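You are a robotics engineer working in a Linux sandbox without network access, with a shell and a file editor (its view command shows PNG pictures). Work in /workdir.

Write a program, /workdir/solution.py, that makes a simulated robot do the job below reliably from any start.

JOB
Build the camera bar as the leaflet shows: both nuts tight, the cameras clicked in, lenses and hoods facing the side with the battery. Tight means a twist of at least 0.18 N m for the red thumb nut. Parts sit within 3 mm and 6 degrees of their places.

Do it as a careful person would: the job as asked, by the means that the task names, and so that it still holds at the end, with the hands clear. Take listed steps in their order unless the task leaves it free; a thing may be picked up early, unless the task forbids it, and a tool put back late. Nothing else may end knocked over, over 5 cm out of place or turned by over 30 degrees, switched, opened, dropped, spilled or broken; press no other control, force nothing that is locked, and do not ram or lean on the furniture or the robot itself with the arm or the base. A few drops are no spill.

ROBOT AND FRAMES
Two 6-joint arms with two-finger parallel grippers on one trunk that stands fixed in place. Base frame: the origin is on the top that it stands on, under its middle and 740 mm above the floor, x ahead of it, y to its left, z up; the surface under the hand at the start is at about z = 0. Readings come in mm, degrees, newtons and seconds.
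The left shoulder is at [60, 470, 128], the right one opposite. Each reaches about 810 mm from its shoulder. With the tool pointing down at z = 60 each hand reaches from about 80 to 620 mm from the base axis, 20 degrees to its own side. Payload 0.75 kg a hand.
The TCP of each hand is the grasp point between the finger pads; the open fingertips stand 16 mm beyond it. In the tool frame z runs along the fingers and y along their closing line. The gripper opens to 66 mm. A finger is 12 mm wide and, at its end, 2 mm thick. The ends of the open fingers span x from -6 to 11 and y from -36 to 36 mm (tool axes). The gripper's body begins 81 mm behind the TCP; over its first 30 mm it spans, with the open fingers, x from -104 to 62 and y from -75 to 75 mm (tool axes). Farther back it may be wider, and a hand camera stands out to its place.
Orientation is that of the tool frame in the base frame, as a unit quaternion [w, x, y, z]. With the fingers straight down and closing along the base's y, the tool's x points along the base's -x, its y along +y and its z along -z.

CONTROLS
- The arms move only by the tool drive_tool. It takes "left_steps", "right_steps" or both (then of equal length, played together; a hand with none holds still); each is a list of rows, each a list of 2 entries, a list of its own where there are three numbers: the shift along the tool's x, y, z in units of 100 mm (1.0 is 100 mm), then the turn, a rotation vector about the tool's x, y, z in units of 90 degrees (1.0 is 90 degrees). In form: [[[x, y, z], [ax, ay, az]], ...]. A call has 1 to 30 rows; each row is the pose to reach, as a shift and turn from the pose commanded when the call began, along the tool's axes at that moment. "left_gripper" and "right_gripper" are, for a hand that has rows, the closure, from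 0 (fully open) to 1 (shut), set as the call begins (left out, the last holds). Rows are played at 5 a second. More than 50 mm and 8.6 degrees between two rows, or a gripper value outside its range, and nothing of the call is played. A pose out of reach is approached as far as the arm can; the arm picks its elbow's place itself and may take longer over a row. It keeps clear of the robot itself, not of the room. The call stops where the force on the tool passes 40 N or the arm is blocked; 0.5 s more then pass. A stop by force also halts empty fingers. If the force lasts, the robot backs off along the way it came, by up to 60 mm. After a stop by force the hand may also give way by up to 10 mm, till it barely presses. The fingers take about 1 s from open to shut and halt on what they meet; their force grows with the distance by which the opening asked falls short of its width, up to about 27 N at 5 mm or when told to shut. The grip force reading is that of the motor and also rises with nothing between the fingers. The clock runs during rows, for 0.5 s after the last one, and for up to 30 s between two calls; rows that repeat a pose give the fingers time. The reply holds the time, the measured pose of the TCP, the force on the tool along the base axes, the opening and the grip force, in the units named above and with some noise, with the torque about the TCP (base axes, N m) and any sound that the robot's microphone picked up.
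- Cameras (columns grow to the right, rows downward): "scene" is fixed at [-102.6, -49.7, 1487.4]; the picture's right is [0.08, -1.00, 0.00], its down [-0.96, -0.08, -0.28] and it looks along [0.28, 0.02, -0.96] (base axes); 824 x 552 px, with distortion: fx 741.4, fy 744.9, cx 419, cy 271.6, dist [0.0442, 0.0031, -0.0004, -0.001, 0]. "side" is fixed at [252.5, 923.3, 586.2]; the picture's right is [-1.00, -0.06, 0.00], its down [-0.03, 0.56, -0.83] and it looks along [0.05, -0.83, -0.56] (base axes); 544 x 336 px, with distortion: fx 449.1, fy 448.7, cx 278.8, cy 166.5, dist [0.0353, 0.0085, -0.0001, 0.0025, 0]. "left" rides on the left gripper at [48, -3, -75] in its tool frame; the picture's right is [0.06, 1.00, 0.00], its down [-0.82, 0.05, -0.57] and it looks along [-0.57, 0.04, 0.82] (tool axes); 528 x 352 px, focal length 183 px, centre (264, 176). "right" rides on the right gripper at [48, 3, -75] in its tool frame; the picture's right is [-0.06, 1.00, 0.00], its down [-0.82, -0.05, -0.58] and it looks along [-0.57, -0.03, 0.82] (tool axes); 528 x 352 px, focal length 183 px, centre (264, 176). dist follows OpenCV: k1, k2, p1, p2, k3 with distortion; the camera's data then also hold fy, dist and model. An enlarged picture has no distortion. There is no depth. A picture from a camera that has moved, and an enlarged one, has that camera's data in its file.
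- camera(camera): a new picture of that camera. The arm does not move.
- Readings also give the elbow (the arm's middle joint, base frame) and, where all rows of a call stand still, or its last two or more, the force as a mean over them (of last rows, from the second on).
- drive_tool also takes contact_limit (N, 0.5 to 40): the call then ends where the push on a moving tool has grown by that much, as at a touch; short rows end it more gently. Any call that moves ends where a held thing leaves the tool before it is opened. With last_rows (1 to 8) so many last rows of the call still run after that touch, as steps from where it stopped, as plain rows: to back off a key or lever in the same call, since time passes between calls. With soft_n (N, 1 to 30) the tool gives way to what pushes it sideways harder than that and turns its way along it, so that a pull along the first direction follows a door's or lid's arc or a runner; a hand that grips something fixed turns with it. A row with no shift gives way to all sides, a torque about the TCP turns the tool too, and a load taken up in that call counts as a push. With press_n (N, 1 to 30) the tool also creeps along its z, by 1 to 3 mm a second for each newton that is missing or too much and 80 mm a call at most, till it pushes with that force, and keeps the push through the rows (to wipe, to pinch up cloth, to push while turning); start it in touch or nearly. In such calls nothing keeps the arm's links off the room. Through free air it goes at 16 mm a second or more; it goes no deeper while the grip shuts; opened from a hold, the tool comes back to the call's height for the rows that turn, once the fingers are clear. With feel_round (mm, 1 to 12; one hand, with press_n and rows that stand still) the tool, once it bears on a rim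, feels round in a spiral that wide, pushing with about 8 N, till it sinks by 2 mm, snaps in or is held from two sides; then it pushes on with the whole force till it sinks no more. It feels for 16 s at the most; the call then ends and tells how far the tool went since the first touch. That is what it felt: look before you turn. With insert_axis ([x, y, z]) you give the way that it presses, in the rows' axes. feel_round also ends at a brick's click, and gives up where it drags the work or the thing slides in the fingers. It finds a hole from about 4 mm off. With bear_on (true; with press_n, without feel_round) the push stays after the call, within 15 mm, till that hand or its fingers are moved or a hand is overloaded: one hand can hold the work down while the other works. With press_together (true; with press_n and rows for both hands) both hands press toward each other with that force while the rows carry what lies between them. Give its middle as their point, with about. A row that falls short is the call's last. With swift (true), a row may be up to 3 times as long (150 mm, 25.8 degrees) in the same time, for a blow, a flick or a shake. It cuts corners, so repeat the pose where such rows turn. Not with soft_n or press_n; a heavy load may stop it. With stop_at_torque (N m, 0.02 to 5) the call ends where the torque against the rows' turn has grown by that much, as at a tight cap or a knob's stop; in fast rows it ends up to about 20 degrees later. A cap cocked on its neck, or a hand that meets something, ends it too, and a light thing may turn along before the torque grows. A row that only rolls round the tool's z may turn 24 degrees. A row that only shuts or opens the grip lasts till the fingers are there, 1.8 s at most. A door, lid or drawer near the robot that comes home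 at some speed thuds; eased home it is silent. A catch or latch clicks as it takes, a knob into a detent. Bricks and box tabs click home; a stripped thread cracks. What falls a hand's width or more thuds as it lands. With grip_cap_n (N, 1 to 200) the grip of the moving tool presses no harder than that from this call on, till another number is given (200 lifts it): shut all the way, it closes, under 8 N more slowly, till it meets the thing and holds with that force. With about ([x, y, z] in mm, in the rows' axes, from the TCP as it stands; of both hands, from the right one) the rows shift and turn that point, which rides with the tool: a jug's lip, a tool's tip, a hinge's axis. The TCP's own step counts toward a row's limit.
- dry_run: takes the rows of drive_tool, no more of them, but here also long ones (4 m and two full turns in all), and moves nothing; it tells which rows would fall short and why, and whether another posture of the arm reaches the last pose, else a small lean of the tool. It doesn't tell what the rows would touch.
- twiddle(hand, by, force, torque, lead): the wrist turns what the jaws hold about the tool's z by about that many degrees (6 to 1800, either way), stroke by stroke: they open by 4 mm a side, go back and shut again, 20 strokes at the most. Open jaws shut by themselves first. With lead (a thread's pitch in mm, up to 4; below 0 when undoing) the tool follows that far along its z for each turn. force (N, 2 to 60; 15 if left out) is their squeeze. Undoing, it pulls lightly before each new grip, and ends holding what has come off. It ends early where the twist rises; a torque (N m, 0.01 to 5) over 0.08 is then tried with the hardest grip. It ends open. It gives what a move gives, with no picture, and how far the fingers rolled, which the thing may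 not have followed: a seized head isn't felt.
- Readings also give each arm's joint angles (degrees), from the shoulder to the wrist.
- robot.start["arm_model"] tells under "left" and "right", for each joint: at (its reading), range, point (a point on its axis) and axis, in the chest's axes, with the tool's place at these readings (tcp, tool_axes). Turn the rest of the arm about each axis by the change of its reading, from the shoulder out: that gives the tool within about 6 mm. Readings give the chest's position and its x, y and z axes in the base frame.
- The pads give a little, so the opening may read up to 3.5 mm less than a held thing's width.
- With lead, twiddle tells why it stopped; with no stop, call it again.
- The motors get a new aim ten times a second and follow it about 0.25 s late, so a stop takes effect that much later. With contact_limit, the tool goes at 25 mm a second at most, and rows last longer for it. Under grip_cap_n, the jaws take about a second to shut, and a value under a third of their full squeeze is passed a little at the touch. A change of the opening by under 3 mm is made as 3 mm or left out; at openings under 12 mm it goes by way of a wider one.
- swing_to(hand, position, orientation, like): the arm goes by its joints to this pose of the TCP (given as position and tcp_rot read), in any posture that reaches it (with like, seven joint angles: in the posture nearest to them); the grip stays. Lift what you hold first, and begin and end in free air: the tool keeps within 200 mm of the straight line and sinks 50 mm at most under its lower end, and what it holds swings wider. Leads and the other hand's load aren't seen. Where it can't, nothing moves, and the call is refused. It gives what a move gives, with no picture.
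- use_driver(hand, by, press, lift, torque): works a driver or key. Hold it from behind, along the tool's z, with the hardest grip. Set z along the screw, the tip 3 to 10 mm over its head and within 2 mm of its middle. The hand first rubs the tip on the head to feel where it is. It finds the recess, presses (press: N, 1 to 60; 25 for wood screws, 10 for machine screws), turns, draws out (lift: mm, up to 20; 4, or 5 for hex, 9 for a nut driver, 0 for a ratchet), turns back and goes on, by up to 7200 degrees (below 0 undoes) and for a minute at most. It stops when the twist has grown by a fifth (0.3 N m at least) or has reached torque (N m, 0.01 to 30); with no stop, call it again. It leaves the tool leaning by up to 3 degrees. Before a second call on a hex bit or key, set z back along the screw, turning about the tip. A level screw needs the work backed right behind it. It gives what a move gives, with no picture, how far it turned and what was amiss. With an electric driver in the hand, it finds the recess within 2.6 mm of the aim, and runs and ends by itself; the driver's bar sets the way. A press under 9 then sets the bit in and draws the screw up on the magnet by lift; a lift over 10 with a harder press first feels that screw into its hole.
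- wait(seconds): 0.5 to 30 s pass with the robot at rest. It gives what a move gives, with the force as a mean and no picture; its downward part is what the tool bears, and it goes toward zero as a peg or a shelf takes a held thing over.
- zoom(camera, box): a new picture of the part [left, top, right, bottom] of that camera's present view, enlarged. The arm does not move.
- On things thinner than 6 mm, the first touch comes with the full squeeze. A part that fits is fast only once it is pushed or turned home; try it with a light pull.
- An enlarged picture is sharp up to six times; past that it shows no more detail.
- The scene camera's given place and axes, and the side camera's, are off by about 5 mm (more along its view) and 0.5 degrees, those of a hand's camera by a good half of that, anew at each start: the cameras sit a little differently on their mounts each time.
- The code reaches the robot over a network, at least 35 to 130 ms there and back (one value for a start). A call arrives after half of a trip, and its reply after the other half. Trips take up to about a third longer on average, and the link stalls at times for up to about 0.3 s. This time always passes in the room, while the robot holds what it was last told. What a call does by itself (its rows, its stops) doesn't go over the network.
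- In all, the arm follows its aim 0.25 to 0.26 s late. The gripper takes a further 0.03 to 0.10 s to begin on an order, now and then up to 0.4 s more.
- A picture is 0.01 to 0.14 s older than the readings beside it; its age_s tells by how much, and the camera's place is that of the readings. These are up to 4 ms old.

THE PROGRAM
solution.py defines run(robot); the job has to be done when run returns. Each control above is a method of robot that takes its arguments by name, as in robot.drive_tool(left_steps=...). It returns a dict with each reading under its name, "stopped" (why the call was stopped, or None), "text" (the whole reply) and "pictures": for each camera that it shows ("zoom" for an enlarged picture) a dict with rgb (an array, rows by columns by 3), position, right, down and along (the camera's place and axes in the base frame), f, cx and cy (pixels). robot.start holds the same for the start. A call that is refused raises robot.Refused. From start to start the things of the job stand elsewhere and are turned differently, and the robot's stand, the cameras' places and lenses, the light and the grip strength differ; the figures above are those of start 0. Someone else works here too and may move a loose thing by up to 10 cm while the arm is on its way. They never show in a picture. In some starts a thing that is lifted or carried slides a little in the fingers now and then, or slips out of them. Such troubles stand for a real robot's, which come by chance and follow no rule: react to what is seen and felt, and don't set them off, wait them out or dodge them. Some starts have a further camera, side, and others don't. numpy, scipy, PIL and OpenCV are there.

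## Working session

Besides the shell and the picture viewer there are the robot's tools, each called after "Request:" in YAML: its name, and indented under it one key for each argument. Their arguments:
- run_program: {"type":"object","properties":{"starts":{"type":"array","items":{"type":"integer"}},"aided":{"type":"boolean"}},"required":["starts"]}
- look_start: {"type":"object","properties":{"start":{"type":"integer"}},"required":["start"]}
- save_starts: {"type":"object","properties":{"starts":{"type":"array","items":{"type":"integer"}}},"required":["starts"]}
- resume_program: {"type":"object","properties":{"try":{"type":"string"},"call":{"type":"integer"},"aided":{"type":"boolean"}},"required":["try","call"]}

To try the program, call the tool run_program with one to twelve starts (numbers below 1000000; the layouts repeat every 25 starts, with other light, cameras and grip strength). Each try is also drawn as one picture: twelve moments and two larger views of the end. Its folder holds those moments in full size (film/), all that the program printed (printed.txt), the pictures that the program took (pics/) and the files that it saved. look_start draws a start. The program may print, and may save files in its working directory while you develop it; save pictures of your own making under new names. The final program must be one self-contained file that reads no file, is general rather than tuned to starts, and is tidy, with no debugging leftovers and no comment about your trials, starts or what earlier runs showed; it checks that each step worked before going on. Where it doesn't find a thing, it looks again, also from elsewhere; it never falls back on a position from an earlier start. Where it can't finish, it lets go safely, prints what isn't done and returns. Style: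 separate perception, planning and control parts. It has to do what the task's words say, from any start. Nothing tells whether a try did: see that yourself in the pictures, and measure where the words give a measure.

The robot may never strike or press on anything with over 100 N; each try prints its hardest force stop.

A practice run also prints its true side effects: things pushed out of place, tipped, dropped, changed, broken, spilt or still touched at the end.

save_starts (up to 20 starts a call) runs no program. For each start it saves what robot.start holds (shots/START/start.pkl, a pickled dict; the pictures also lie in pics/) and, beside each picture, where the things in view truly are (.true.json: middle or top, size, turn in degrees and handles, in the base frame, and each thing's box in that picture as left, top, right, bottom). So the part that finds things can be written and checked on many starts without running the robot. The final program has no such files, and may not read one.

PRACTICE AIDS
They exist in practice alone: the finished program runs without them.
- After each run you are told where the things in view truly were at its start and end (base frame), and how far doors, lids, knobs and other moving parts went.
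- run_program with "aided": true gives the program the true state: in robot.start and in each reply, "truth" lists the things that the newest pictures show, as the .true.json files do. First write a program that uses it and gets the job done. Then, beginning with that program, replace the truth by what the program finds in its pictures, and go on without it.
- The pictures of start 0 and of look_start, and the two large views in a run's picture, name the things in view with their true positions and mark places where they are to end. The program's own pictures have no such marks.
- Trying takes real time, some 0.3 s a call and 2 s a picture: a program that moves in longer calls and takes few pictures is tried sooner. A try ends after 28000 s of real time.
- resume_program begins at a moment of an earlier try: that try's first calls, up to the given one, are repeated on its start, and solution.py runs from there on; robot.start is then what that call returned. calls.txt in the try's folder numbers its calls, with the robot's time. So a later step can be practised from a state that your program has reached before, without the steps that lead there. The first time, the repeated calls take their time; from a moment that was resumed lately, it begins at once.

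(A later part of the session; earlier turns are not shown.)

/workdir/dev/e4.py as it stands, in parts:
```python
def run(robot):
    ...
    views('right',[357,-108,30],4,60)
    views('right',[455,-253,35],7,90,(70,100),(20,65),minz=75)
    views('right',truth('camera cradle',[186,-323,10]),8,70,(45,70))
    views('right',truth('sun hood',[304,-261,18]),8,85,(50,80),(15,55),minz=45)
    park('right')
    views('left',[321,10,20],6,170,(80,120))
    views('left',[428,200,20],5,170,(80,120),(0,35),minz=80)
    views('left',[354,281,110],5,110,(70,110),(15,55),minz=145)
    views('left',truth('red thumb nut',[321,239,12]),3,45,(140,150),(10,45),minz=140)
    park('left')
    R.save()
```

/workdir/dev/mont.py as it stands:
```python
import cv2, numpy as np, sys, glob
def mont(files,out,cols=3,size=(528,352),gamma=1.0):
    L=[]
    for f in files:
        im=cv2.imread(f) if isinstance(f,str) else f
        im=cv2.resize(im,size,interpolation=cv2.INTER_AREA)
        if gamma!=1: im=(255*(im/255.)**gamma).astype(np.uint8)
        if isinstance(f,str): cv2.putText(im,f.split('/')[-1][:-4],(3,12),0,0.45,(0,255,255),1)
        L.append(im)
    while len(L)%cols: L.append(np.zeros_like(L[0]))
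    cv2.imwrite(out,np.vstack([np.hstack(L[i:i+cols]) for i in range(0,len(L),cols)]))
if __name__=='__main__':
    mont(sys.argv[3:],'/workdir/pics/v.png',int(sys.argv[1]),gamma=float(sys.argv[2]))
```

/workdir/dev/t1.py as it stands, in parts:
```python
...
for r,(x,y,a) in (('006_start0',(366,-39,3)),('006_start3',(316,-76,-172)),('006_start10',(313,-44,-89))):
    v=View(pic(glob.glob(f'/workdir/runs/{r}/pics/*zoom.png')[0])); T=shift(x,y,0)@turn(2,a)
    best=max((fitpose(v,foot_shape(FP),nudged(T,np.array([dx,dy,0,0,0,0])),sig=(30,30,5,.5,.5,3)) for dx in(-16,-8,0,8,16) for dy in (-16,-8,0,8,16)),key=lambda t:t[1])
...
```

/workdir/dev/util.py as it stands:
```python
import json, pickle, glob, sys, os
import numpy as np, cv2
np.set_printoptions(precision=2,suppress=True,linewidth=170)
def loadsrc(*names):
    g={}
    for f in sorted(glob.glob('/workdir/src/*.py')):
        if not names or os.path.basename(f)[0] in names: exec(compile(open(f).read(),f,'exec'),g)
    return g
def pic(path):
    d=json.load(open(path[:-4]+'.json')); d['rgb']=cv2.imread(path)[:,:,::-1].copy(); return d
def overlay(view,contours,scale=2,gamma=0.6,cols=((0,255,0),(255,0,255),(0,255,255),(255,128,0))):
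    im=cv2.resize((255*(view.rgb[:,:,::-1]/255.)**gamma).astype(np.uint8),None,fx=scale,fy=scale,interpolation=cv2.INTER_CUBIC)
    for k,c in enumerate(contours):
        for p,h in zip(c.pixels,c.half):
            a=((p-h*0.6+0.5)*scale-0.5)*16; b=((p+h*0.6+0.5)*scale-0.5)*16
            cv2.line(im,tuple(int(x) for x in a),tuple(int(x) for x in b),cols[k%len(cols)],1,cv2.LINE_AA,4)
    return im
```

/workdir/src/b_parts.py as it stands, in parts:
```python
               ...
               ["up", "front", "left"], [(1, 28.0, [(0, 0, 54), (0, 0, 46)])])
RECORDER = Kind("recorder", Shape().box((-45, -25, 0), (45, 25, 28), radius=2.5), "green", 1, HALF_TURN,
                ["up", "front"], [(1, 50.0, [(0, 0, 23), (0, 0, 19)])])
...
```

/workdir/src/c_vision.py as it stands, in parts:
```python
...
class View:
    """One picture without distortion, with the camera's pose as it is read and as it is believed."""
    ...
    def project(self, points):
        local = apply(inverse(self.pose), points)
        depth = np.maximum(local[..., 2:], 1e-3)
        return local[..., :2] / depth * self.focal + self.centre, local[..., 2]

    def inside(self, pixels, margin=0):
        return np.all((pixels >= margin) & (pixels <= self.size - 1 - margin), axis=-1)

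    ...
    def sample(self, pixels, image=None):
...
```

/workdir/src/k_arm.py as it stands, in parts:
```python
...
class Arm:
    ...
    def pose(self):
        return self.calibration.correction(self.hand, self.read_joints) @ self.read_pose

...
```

View /workdir/start0/pics/000_scene.png

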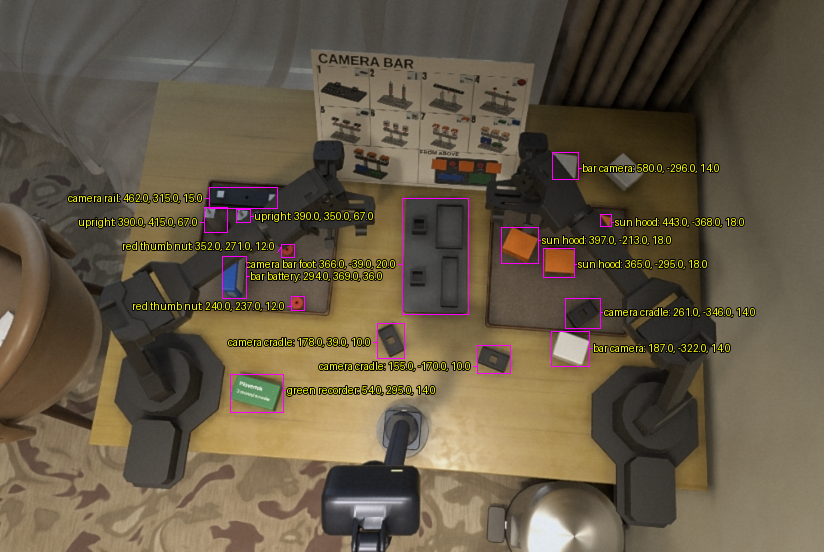

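```bash
cd /workdir && ls runs/008_start0/pics | head -40 && cat shots/0/pics/*scene.true.json | head -c 1500; python3 - <<'E'
import sys; sys.path.insert(0,'dev')
from mont import mont
import glob
fs=[sorted(glob.glob(f'runs/008_start{k}/pics/*scene.png'))[-1] for k in (0,26,27,28,29,30)]
mont(fs,'pics/v.png',2,(824,552))
E
```

```text
000_left.json
000_left.png
000_right.json
000_right.png
000_scene.json
000_scene.png
000_side.json
000_side.png
007_scene.json
007_scene.png
008_zoom.json
008_zoom.png
009_zoom.json
009_zoom.png
010_zoom.json
010_zoom.png
011_zoom.json
011_zoom.png
012_zoom.json
012_zoom.png
013_zoom.json
013_zoom.png
014_zoom.json
014_zoom.png
015_zoom.json
015_zoom.png
016_zoom.json
016_zoom.png
{"time_s": 0.0, "things": [{"name": "camera bar foot", "centre": [366.0, -39.0, 20.0], "size": [250.0, 132.0, 40.0], "yaw": 3.0, "tilt": 0, "foot_top_z": [0.0, 40.0], "box": [402, 198, 468, 314]}, {"name": "upright", "centre": [390.0, 415.0, 67.0], "size": [20.0, 20.0, 126.0], "yaw": -90.0, "tilt": 0, "foot_top_z": [4.0, 130.0], "box": [204, 207, 227, 232]}, {"name": "upright", "centre": [390.0, 350.0, 67.0], "size": [20.0, 20.0, 126.0], "yaw": -90.0, "tilt": 0, "foot_top_z": [4.0, 130.0], "box": [236, 209, 250, 222]}, {"name": "camera rail", "centre": [462.0, 315.0, 15.0], "size": [268.0, 36.0, 21.0], "yaw": -90.0, "tilt": 0, "foot_top_z": [4.0, 25.0], "box": [209, 187, 277, 208]}, {"name": "camera cradle", "centre": [155.0, -170.0, 10.0], "size": [59.0, 35.0, 20.0], "yaw": -108.0, "tilt": 0, "foot_top_z": [0.0, 20.0], "box": [477, 345, 510, 373]}, {"name": "sun hood", "centre": [443.0, -368.0, 18.0], "size": [59.0, 50.0, 27.0], "yaw": 163.0, "tilt": 0, "foot_top_z": [4.0, 31.0], "box": [600, 214, 611, 226]}, {"name": "camera cradle", "centre": [178.0, 39.0, 10.0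], "size": [59.0, 35.0, 20.0], "yaw": 30.0, "tilt": 0, "foot_top_z": [0.0, 20.0], "box": [377, 323, 404, 358]}, {"name": "sun hood", "centre": [365.0, -295.0, 18.0], "size": [59.0, 50.0, 27.0], "yaw": -90.0, "tilt": 0, "foot_top_z": [4.0, 31.0], "box": [543, 248, 574, 277]}, {"name": "camera cradle", "centre": [261.0, -346.0, 14.0], "size": [59.0, 35.0, 20.0], "yaw": -54.0, "tilt": 0, "foot_top_z": [4.0, 24.0], "box"
```

View /workdir/pics/v.png

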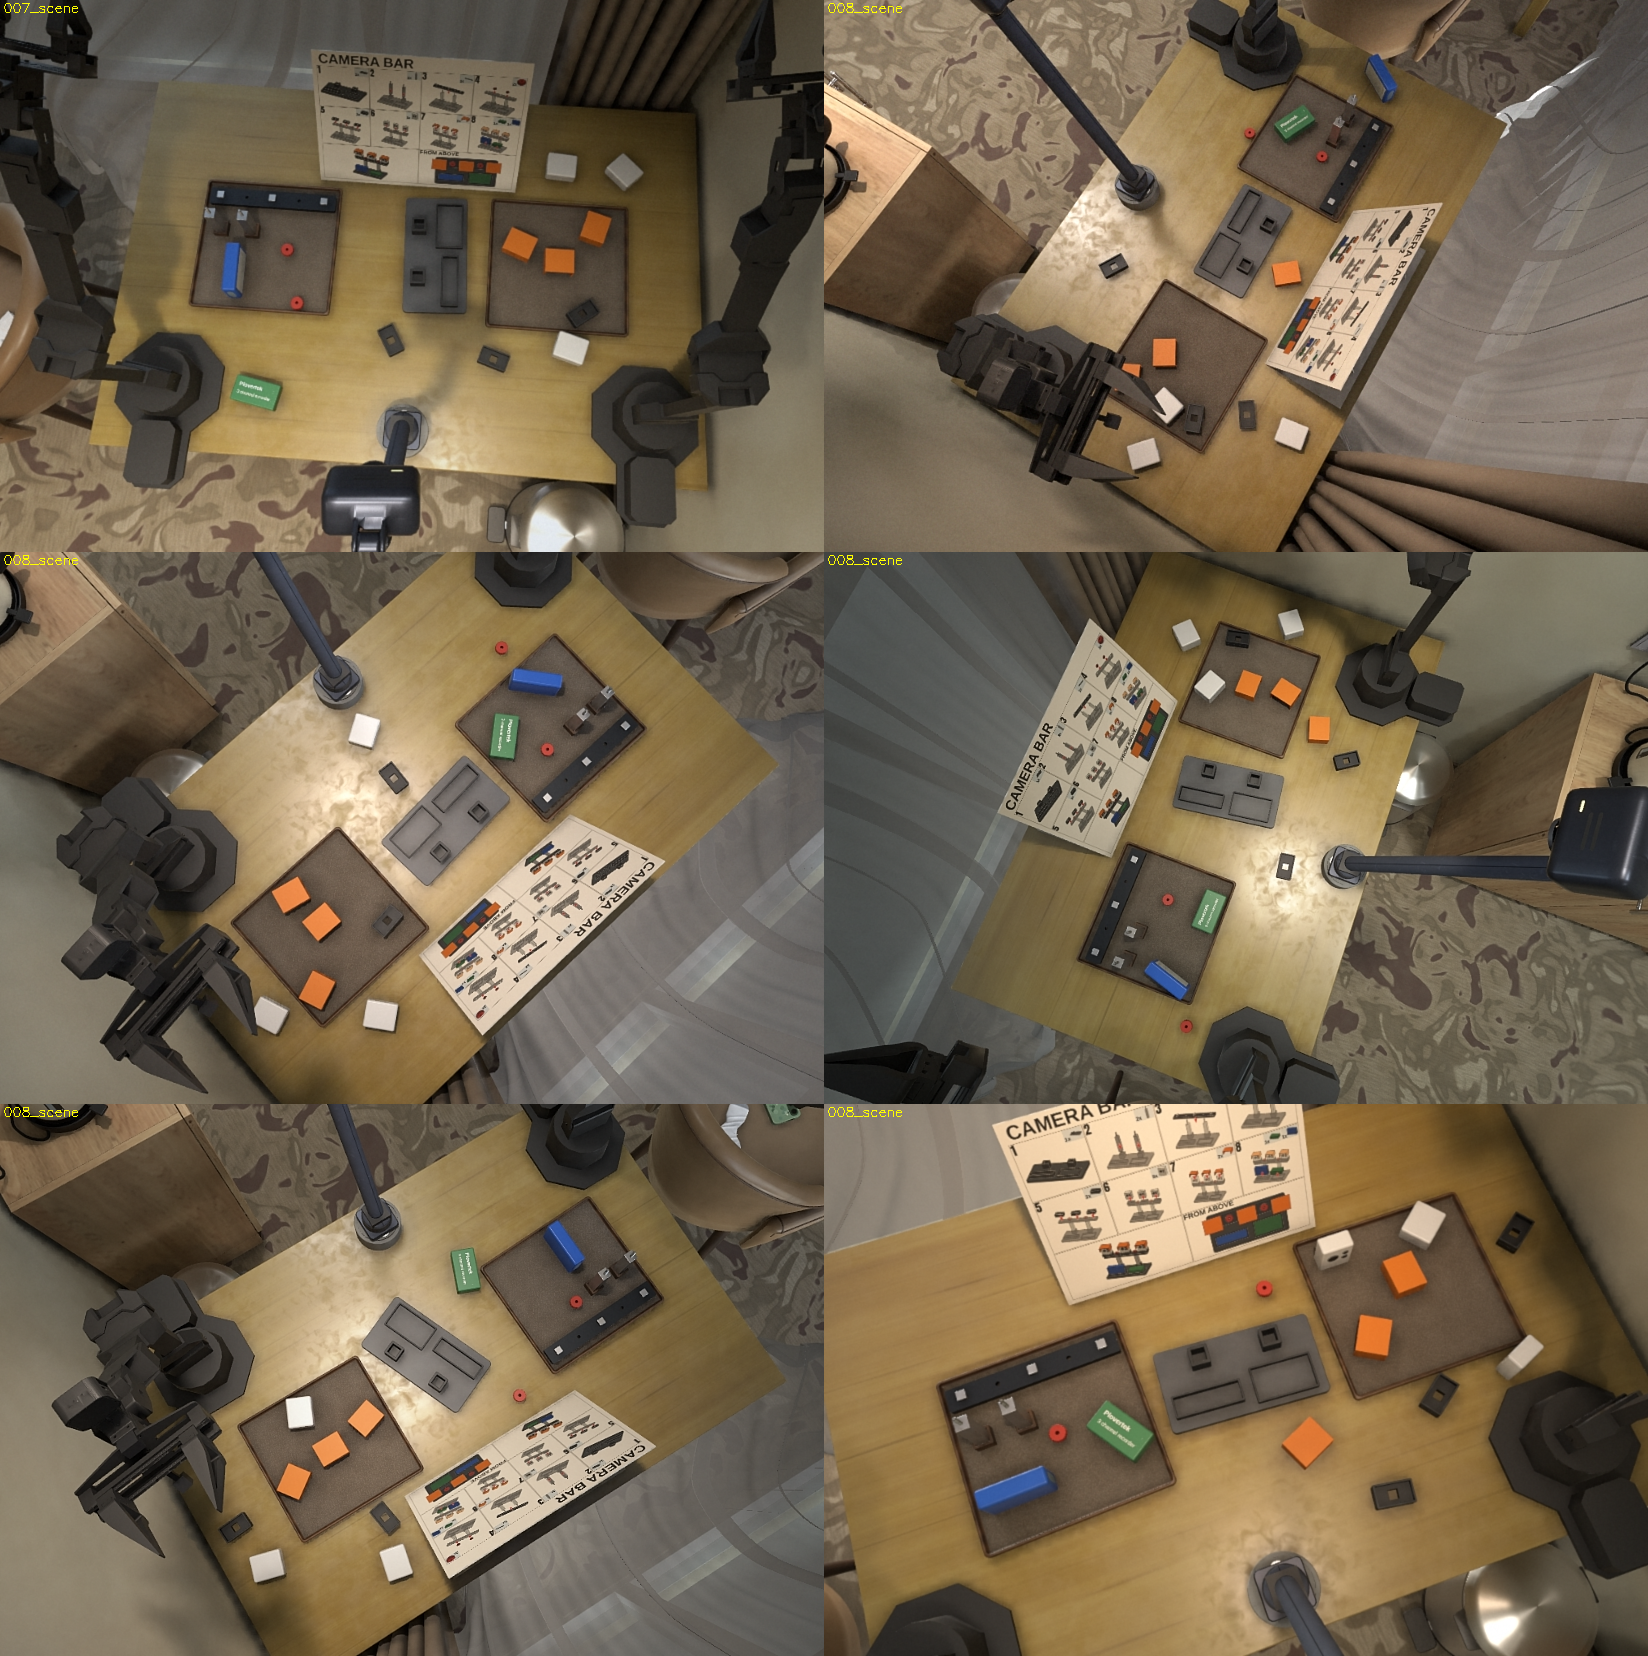

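```bash
cd /workdir && cat > dev/data.py <<'E'
from util import *
NAMES={'camera bar foot':'foot','upright':'upright','camera rail':'rail','camera cradle':'cradle','sun hood':'hood','red thumb nut':'nut','bar camera':'camera','bar battery':'battery','green recorder':'recorder'}
def truth(layout):
    out=[]
    for f in sorted(glob.glob(f'/workdir/shots/{layout}/pics/*.true.json')):
        for t in json.load(open(f))['things']:
            if not any(o['name']==t['name'] and np.linalg.norm(np.subtract(o['centre'],t['centre']))<5 for o in out): out.append(t)
    for t in out: t['kind']=NAMES.get(t['name'],t['name'])
    return out
def survey_set():
    for k in [0]+list(range(26,37)):
        d=f'/workdir/runs/008_start{k}/pics/'
        yield k,pic(sorted(glob.glob(d+'*scene.png'))[-1]),sorted(glob.glob(d+'*zoom.png')),truth(k%25)
E
cd dev && cat > t11.py <<'E'
from data import *
globals().update(loadsrc())
S={}
for k,p,tiles,tr in survey_set():
    v=View(p); 
    P=np.stack(np.meshgrid(np.arange(0,600,10),np.arange(-500,500,10),[0]),-1).reshape(-1,3); px,d=v.project(P); c=v.sample(px[v.inside(px)])
    l=np.log(c+4); ch=np.c_[l[:,0]-l[:,1],l[:,2]-l[:,1]]; wood=ch[:,1]<np.percentile(ch[:,1],35); ref=np.median(c[wood],0)
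    print(k,'eye',v.pose[:3,3].round(),'wood',ref.round(),np.median(ch[wood],0),len(tr),[ (t['kind'],t['tilt']) for t in tr if t['tilt']])
    for t in tr:
        q=np.array([*t['centre'][:2],t['foot_top_z'][1]]); a=np.radians(t['yaw']); u=np.array([np.cos(a),np.sin(a),0]); w=np.cross(Z,u)
        q=q+{'cradle':u*18-Z*8,'nut':u*8,'rail':u*30-Z*9,'foot':w*36-Z*26,'upright':u*6+w*6-Z*26,'recorder':w*19}.get(t['kind'],0)
        px=v.project(q)[0]
        if v.inside(px): 
            c=v.sample(px[None])[0]; l=np.log(c+4); r=np.log(ref+4); S.setdefault(t['kind'],[]).append([l[0]-l[1],l[2]-l[1],l[0]-l[1]-r[0]+r[1],l[2]-l[1]-r[2]+r[1],l.mean()-r.mean()])
for k,v in S.items(): print(k,len(v)); print(np.percentile(v,[0,15,50,85,100],axis=0).T.round(2).tolist())
t=pic(tiles[0]); print({k:v for k,v in t.items() if k!='rgb'},t['rgb'].shape); print({k:v for k,v in p.items() if k!='rgb'})
E
python3 t11.py
```

```text
0 eye [-103.  -50. 1487.] wood [144. 115.  67.] [ 0.18 -0.52] 16 [('camera', 90), ('camera', 90)]
26 eye [ 514. -364. 1497.] wood [147. 115.  70.] [ 0.23 -0.46] 16 [('camera', 90), ('camera', 90)]
27 eye [ 445. -197. 1514.] wood [151. 125.  75.] [ 0.18 -0.45] 16 [('camera', 90), ('camera', 90)]
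28 eye [ 180.  189. 1156.] wood [140. 116.  67.] [ 0.16 -0.49] 16 [('camera', 90), ('camera', 90)]
29 eye [ 504. -210. 1522.] wood [146. 121.  75.] [ 0.18 -0.45] 16 [('camera', 90), ('camera', 90)]
30 eye [  -7.   66. 1105.] wood [152. 118.  65.] [ 0.25 -0.57] 16 [('camera', 90)]
31 eye [ -38. -140. 1098.] wood [144. 132.  86.] [ 0.08 -0.41] 16 [('camera', 90), ('camera', 90)]
32 eye [ 642.    4. 1129.] wood [160. 131.  77.] [ 0.19 -0.49] 16 [('camera', 90), ('camera', 90)]
33 eye [ 663.   -1. 1176.] wood [98. 83. 53.] [ 0.15 -0.41] 16 [('camera', 90), ('camera', 90)]
34 eye [ 208. -310. 1527.] wood [134. 111.  67.] [ 0.17 -0.46] 16 [('camera', 90), ('camera', 90)]
35 eye [ 635. -174. 1449.] wood [159. 129.  80.] [ 0.19 -0.43] 16 [('camera', 90), ('camera', 90)]
36 eye [ 693. -120. 1108.] wood [145. 119.  72.] [ 0.19 -0.47] 16 [('camera', 90), ('camera', 90)]
foot 12
[[-0.1, -0.0, 0.05, 0.07, 0.09], [-0.1, -0.07, -0.03, 0.01, 0.07], [-0.21, -0.18, -0.16, -0.13, -0.12], [0.41, 0.41, 0.46, 0.48, 0.5], [-0.29, -0.08, 0.03, 0.15, 0.2]]
upright 24
[[-0.03, 0.02, 0.05, 0.13, 0.39], [-0.38, -0.14, -0.06, -0.03, -0.0], [-0.21, -0.17, -0.14, -0.07, 0.15], [0.1, 0.33, 0.42, 0.47, 0.51], [-0.73, -0.66, -0.26, -0.05, 0.37]]
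rail 12
[[-0.2, -0.08, -0.02, 0.02, 0.04], [-0.04, -0.0, 0.02, 0.11, 0.23], [-0.34, -0.25, -0.21, -0.18, -0.17], [0.45, 0.48, 0.53, 0.6, 0.65], [-1.0, -0.92, -0.8, -0.65, -0.54]]
cradle 36
[[-0.07, 0.04, 0.07, 0.11, 0.23], [-0.24, -0.14, -0.08, -0.05, -0.01], [-0.18, -0.16, -0.12, -0.08, -0.01], [0.23, 0.32, 0.4, 0.45, 0.47], [-1.73, -0.95, -0.55, -0.26, 0.28]]
hood 36
[[0.0, 0.46, 0.55, 0.6, 0.66], [-1.03, -0.91, -0.71, -0.6, -0.01], [-0.18, 0.31, 0.36, 0.4, 0.42], [-0.5, -0.38, -0.22, -0.12, 0.47], [-1.32, -0.16, 0.06, 0.21, 0.33]]
battery 12
[[-0.58, -0.56, -0.5, -0.2, 0.07], [-0.04, 0.38, 0.58, 0.63, 0.75], [-0.74, -0.73, -0.69, -0.42, -0.12], [0.44, 0.87, 1.06, 1.13, 1.17], [-0.52, -0.24, -0.11, -0.02, 0.4]]
recorder 12
[[-0.51, -0.48, -0.26, -0.04, 0.08], [-0.62, -0.38, -0.33, -0.14, -0.05], [-0.69, -0.68, -0.45, -0.23, -0.1], [-0.13, 0.12, 0.18, 0.32, 0.36], [-0.67, -0.52, -0.1, 0.09, 0.58]]
nut 24
[[0.0, 0.24, 0.67, 0.99, 1.21], [-0.56, -0.28, -0.16, -0.1, -0.05], [-0.1, 0.05, 0.48, 0.77, 1.03], [-0.02, 0.24, 0.32, 0.36, 0.37], [-0.9, -0.66, -0.27, 0.03, 0.86]]
camera 24
[[-0.07, 0.01, 0.04, 0.08, 0.16], [-0.14, -0.08, -0.05, -0.01, 0.02], [-0.19, -0.16, -0.15, -0.14, -0.08], [0.34, 0.41, 0.44, 0.46, 0.47], [-0.52, 0.39, 0.61, 0.73, 0.79]]
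{'position': [692.7, -120.4, 1108.1], 'right': [0.0856, 0.9963, 0.0], 'down': [0.94, -0.0807, -0.3314], 'along': [-0.3302, 0.0284, -0.9435], 'f': 1668.2, 'cx': 868.1, 'cy': 497.5, 'age_s': 0.098} (549, 824, 3)
{'position': [692.7, -120.4, 1108.1], 'right': [0.0856, 0.9963, 0.0], 'down': [0.94, -0.0807, -0.3314], 'along': [-0.3302, 0.0284, -0.9435], 'f': 653.2, 'cx': 419.0, 'cy': 271.6, 'fy': 656.3, 'dist': [0.0442, 0.0031, -0.0004, -0.001, 0], 'model': 'radial', 'age_s': 0.095}
```

```bash
cd /workdir/dev && cat >> data.py <<'E'
def mosaic(p,tiles):
    ts=[pic(t) for t in tiles]; f=ts[0]['f']
    lo=np.min([[-t['cx']*f/t['f'],-t['cy']*f/t['f']] for t in ts],0); hi=np.max([[(t['rgb'].shape[1]-t['cx'])*f/t['f'],(t['rgb'].shape[0]-t['cy'])*f/t['f']] for t in ts],0)
    size=np.ceil(hi-lo).astype(int); acc=np.zeros((size[1],size[0],3),np.float32); w=np.zeros((size[1],size[0]),np.float32)+1e-6
    for t in ts:
        s=f/t['f']; M=np.array([[s,0,-(t['cx']-.5)*s-lo[0]-.5],[0,s,-(t['cy']-.5)*s-lo[1]-.5]])
        h,ww=t['rgb'].shape[:2]; ramp=np.minimum.outer(np.minimum(np.arange(h),np.arange(h)[::-1]),np.minimum(np.arange(ww),np.arange(ww)[::-1])).astype(np.float32)
        W=cv2.warpAffine(ramp,M,tuple(size)); acc+=cv2.warpAffine(t['rgb'],M,tuple(size))*W[...,None]; w+=W
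    return dict(ts[0],rgb=(acc/w[...,None]).round().astype(np.uint8),f=f,cx=-lo[0],cy=-lo[1])
E
cat > t12.py <<'E'
from data import *
globals().update(loadsrc())
ims=[];D={}
for k,p,tiles,tr in survey_set():
    m=mosaic(p,tiles); D[k]=(m,tr); v=View(m)
    P=np.stack(np.meshgrid(np.arange(760,-80,-1.),np.arange(680,-700,-1.),[0],indexing='ij'),-1)[:,:,0]; px,d=v.project(P); im=v.sample(px)*v.inside(px)[...,None]
    ims.append(im[:,:,::-1].astype(np.uint8)); print(k,v.size,len(tiles))
pickle.dump(D,open('mosaics.pkl','wb'))
from mont import mont
mont(ims[6:],'../pics/v.png',2,(920,560))
E
python3 t12.py
```

```text
0 [1963 1217] 9
26 [1892 1820] 15
27 [2108 1618] 16
28 [1706 1902] 15
29 [2147 1666] 20
30 [1835 1225] 9
31 [2064 1434] 12
32 [1979 1231] 9
33 [2025 1014] 9
34 [1418 1909] 10
35 [2125 1559] 16
36 [1890 1202] 9
```

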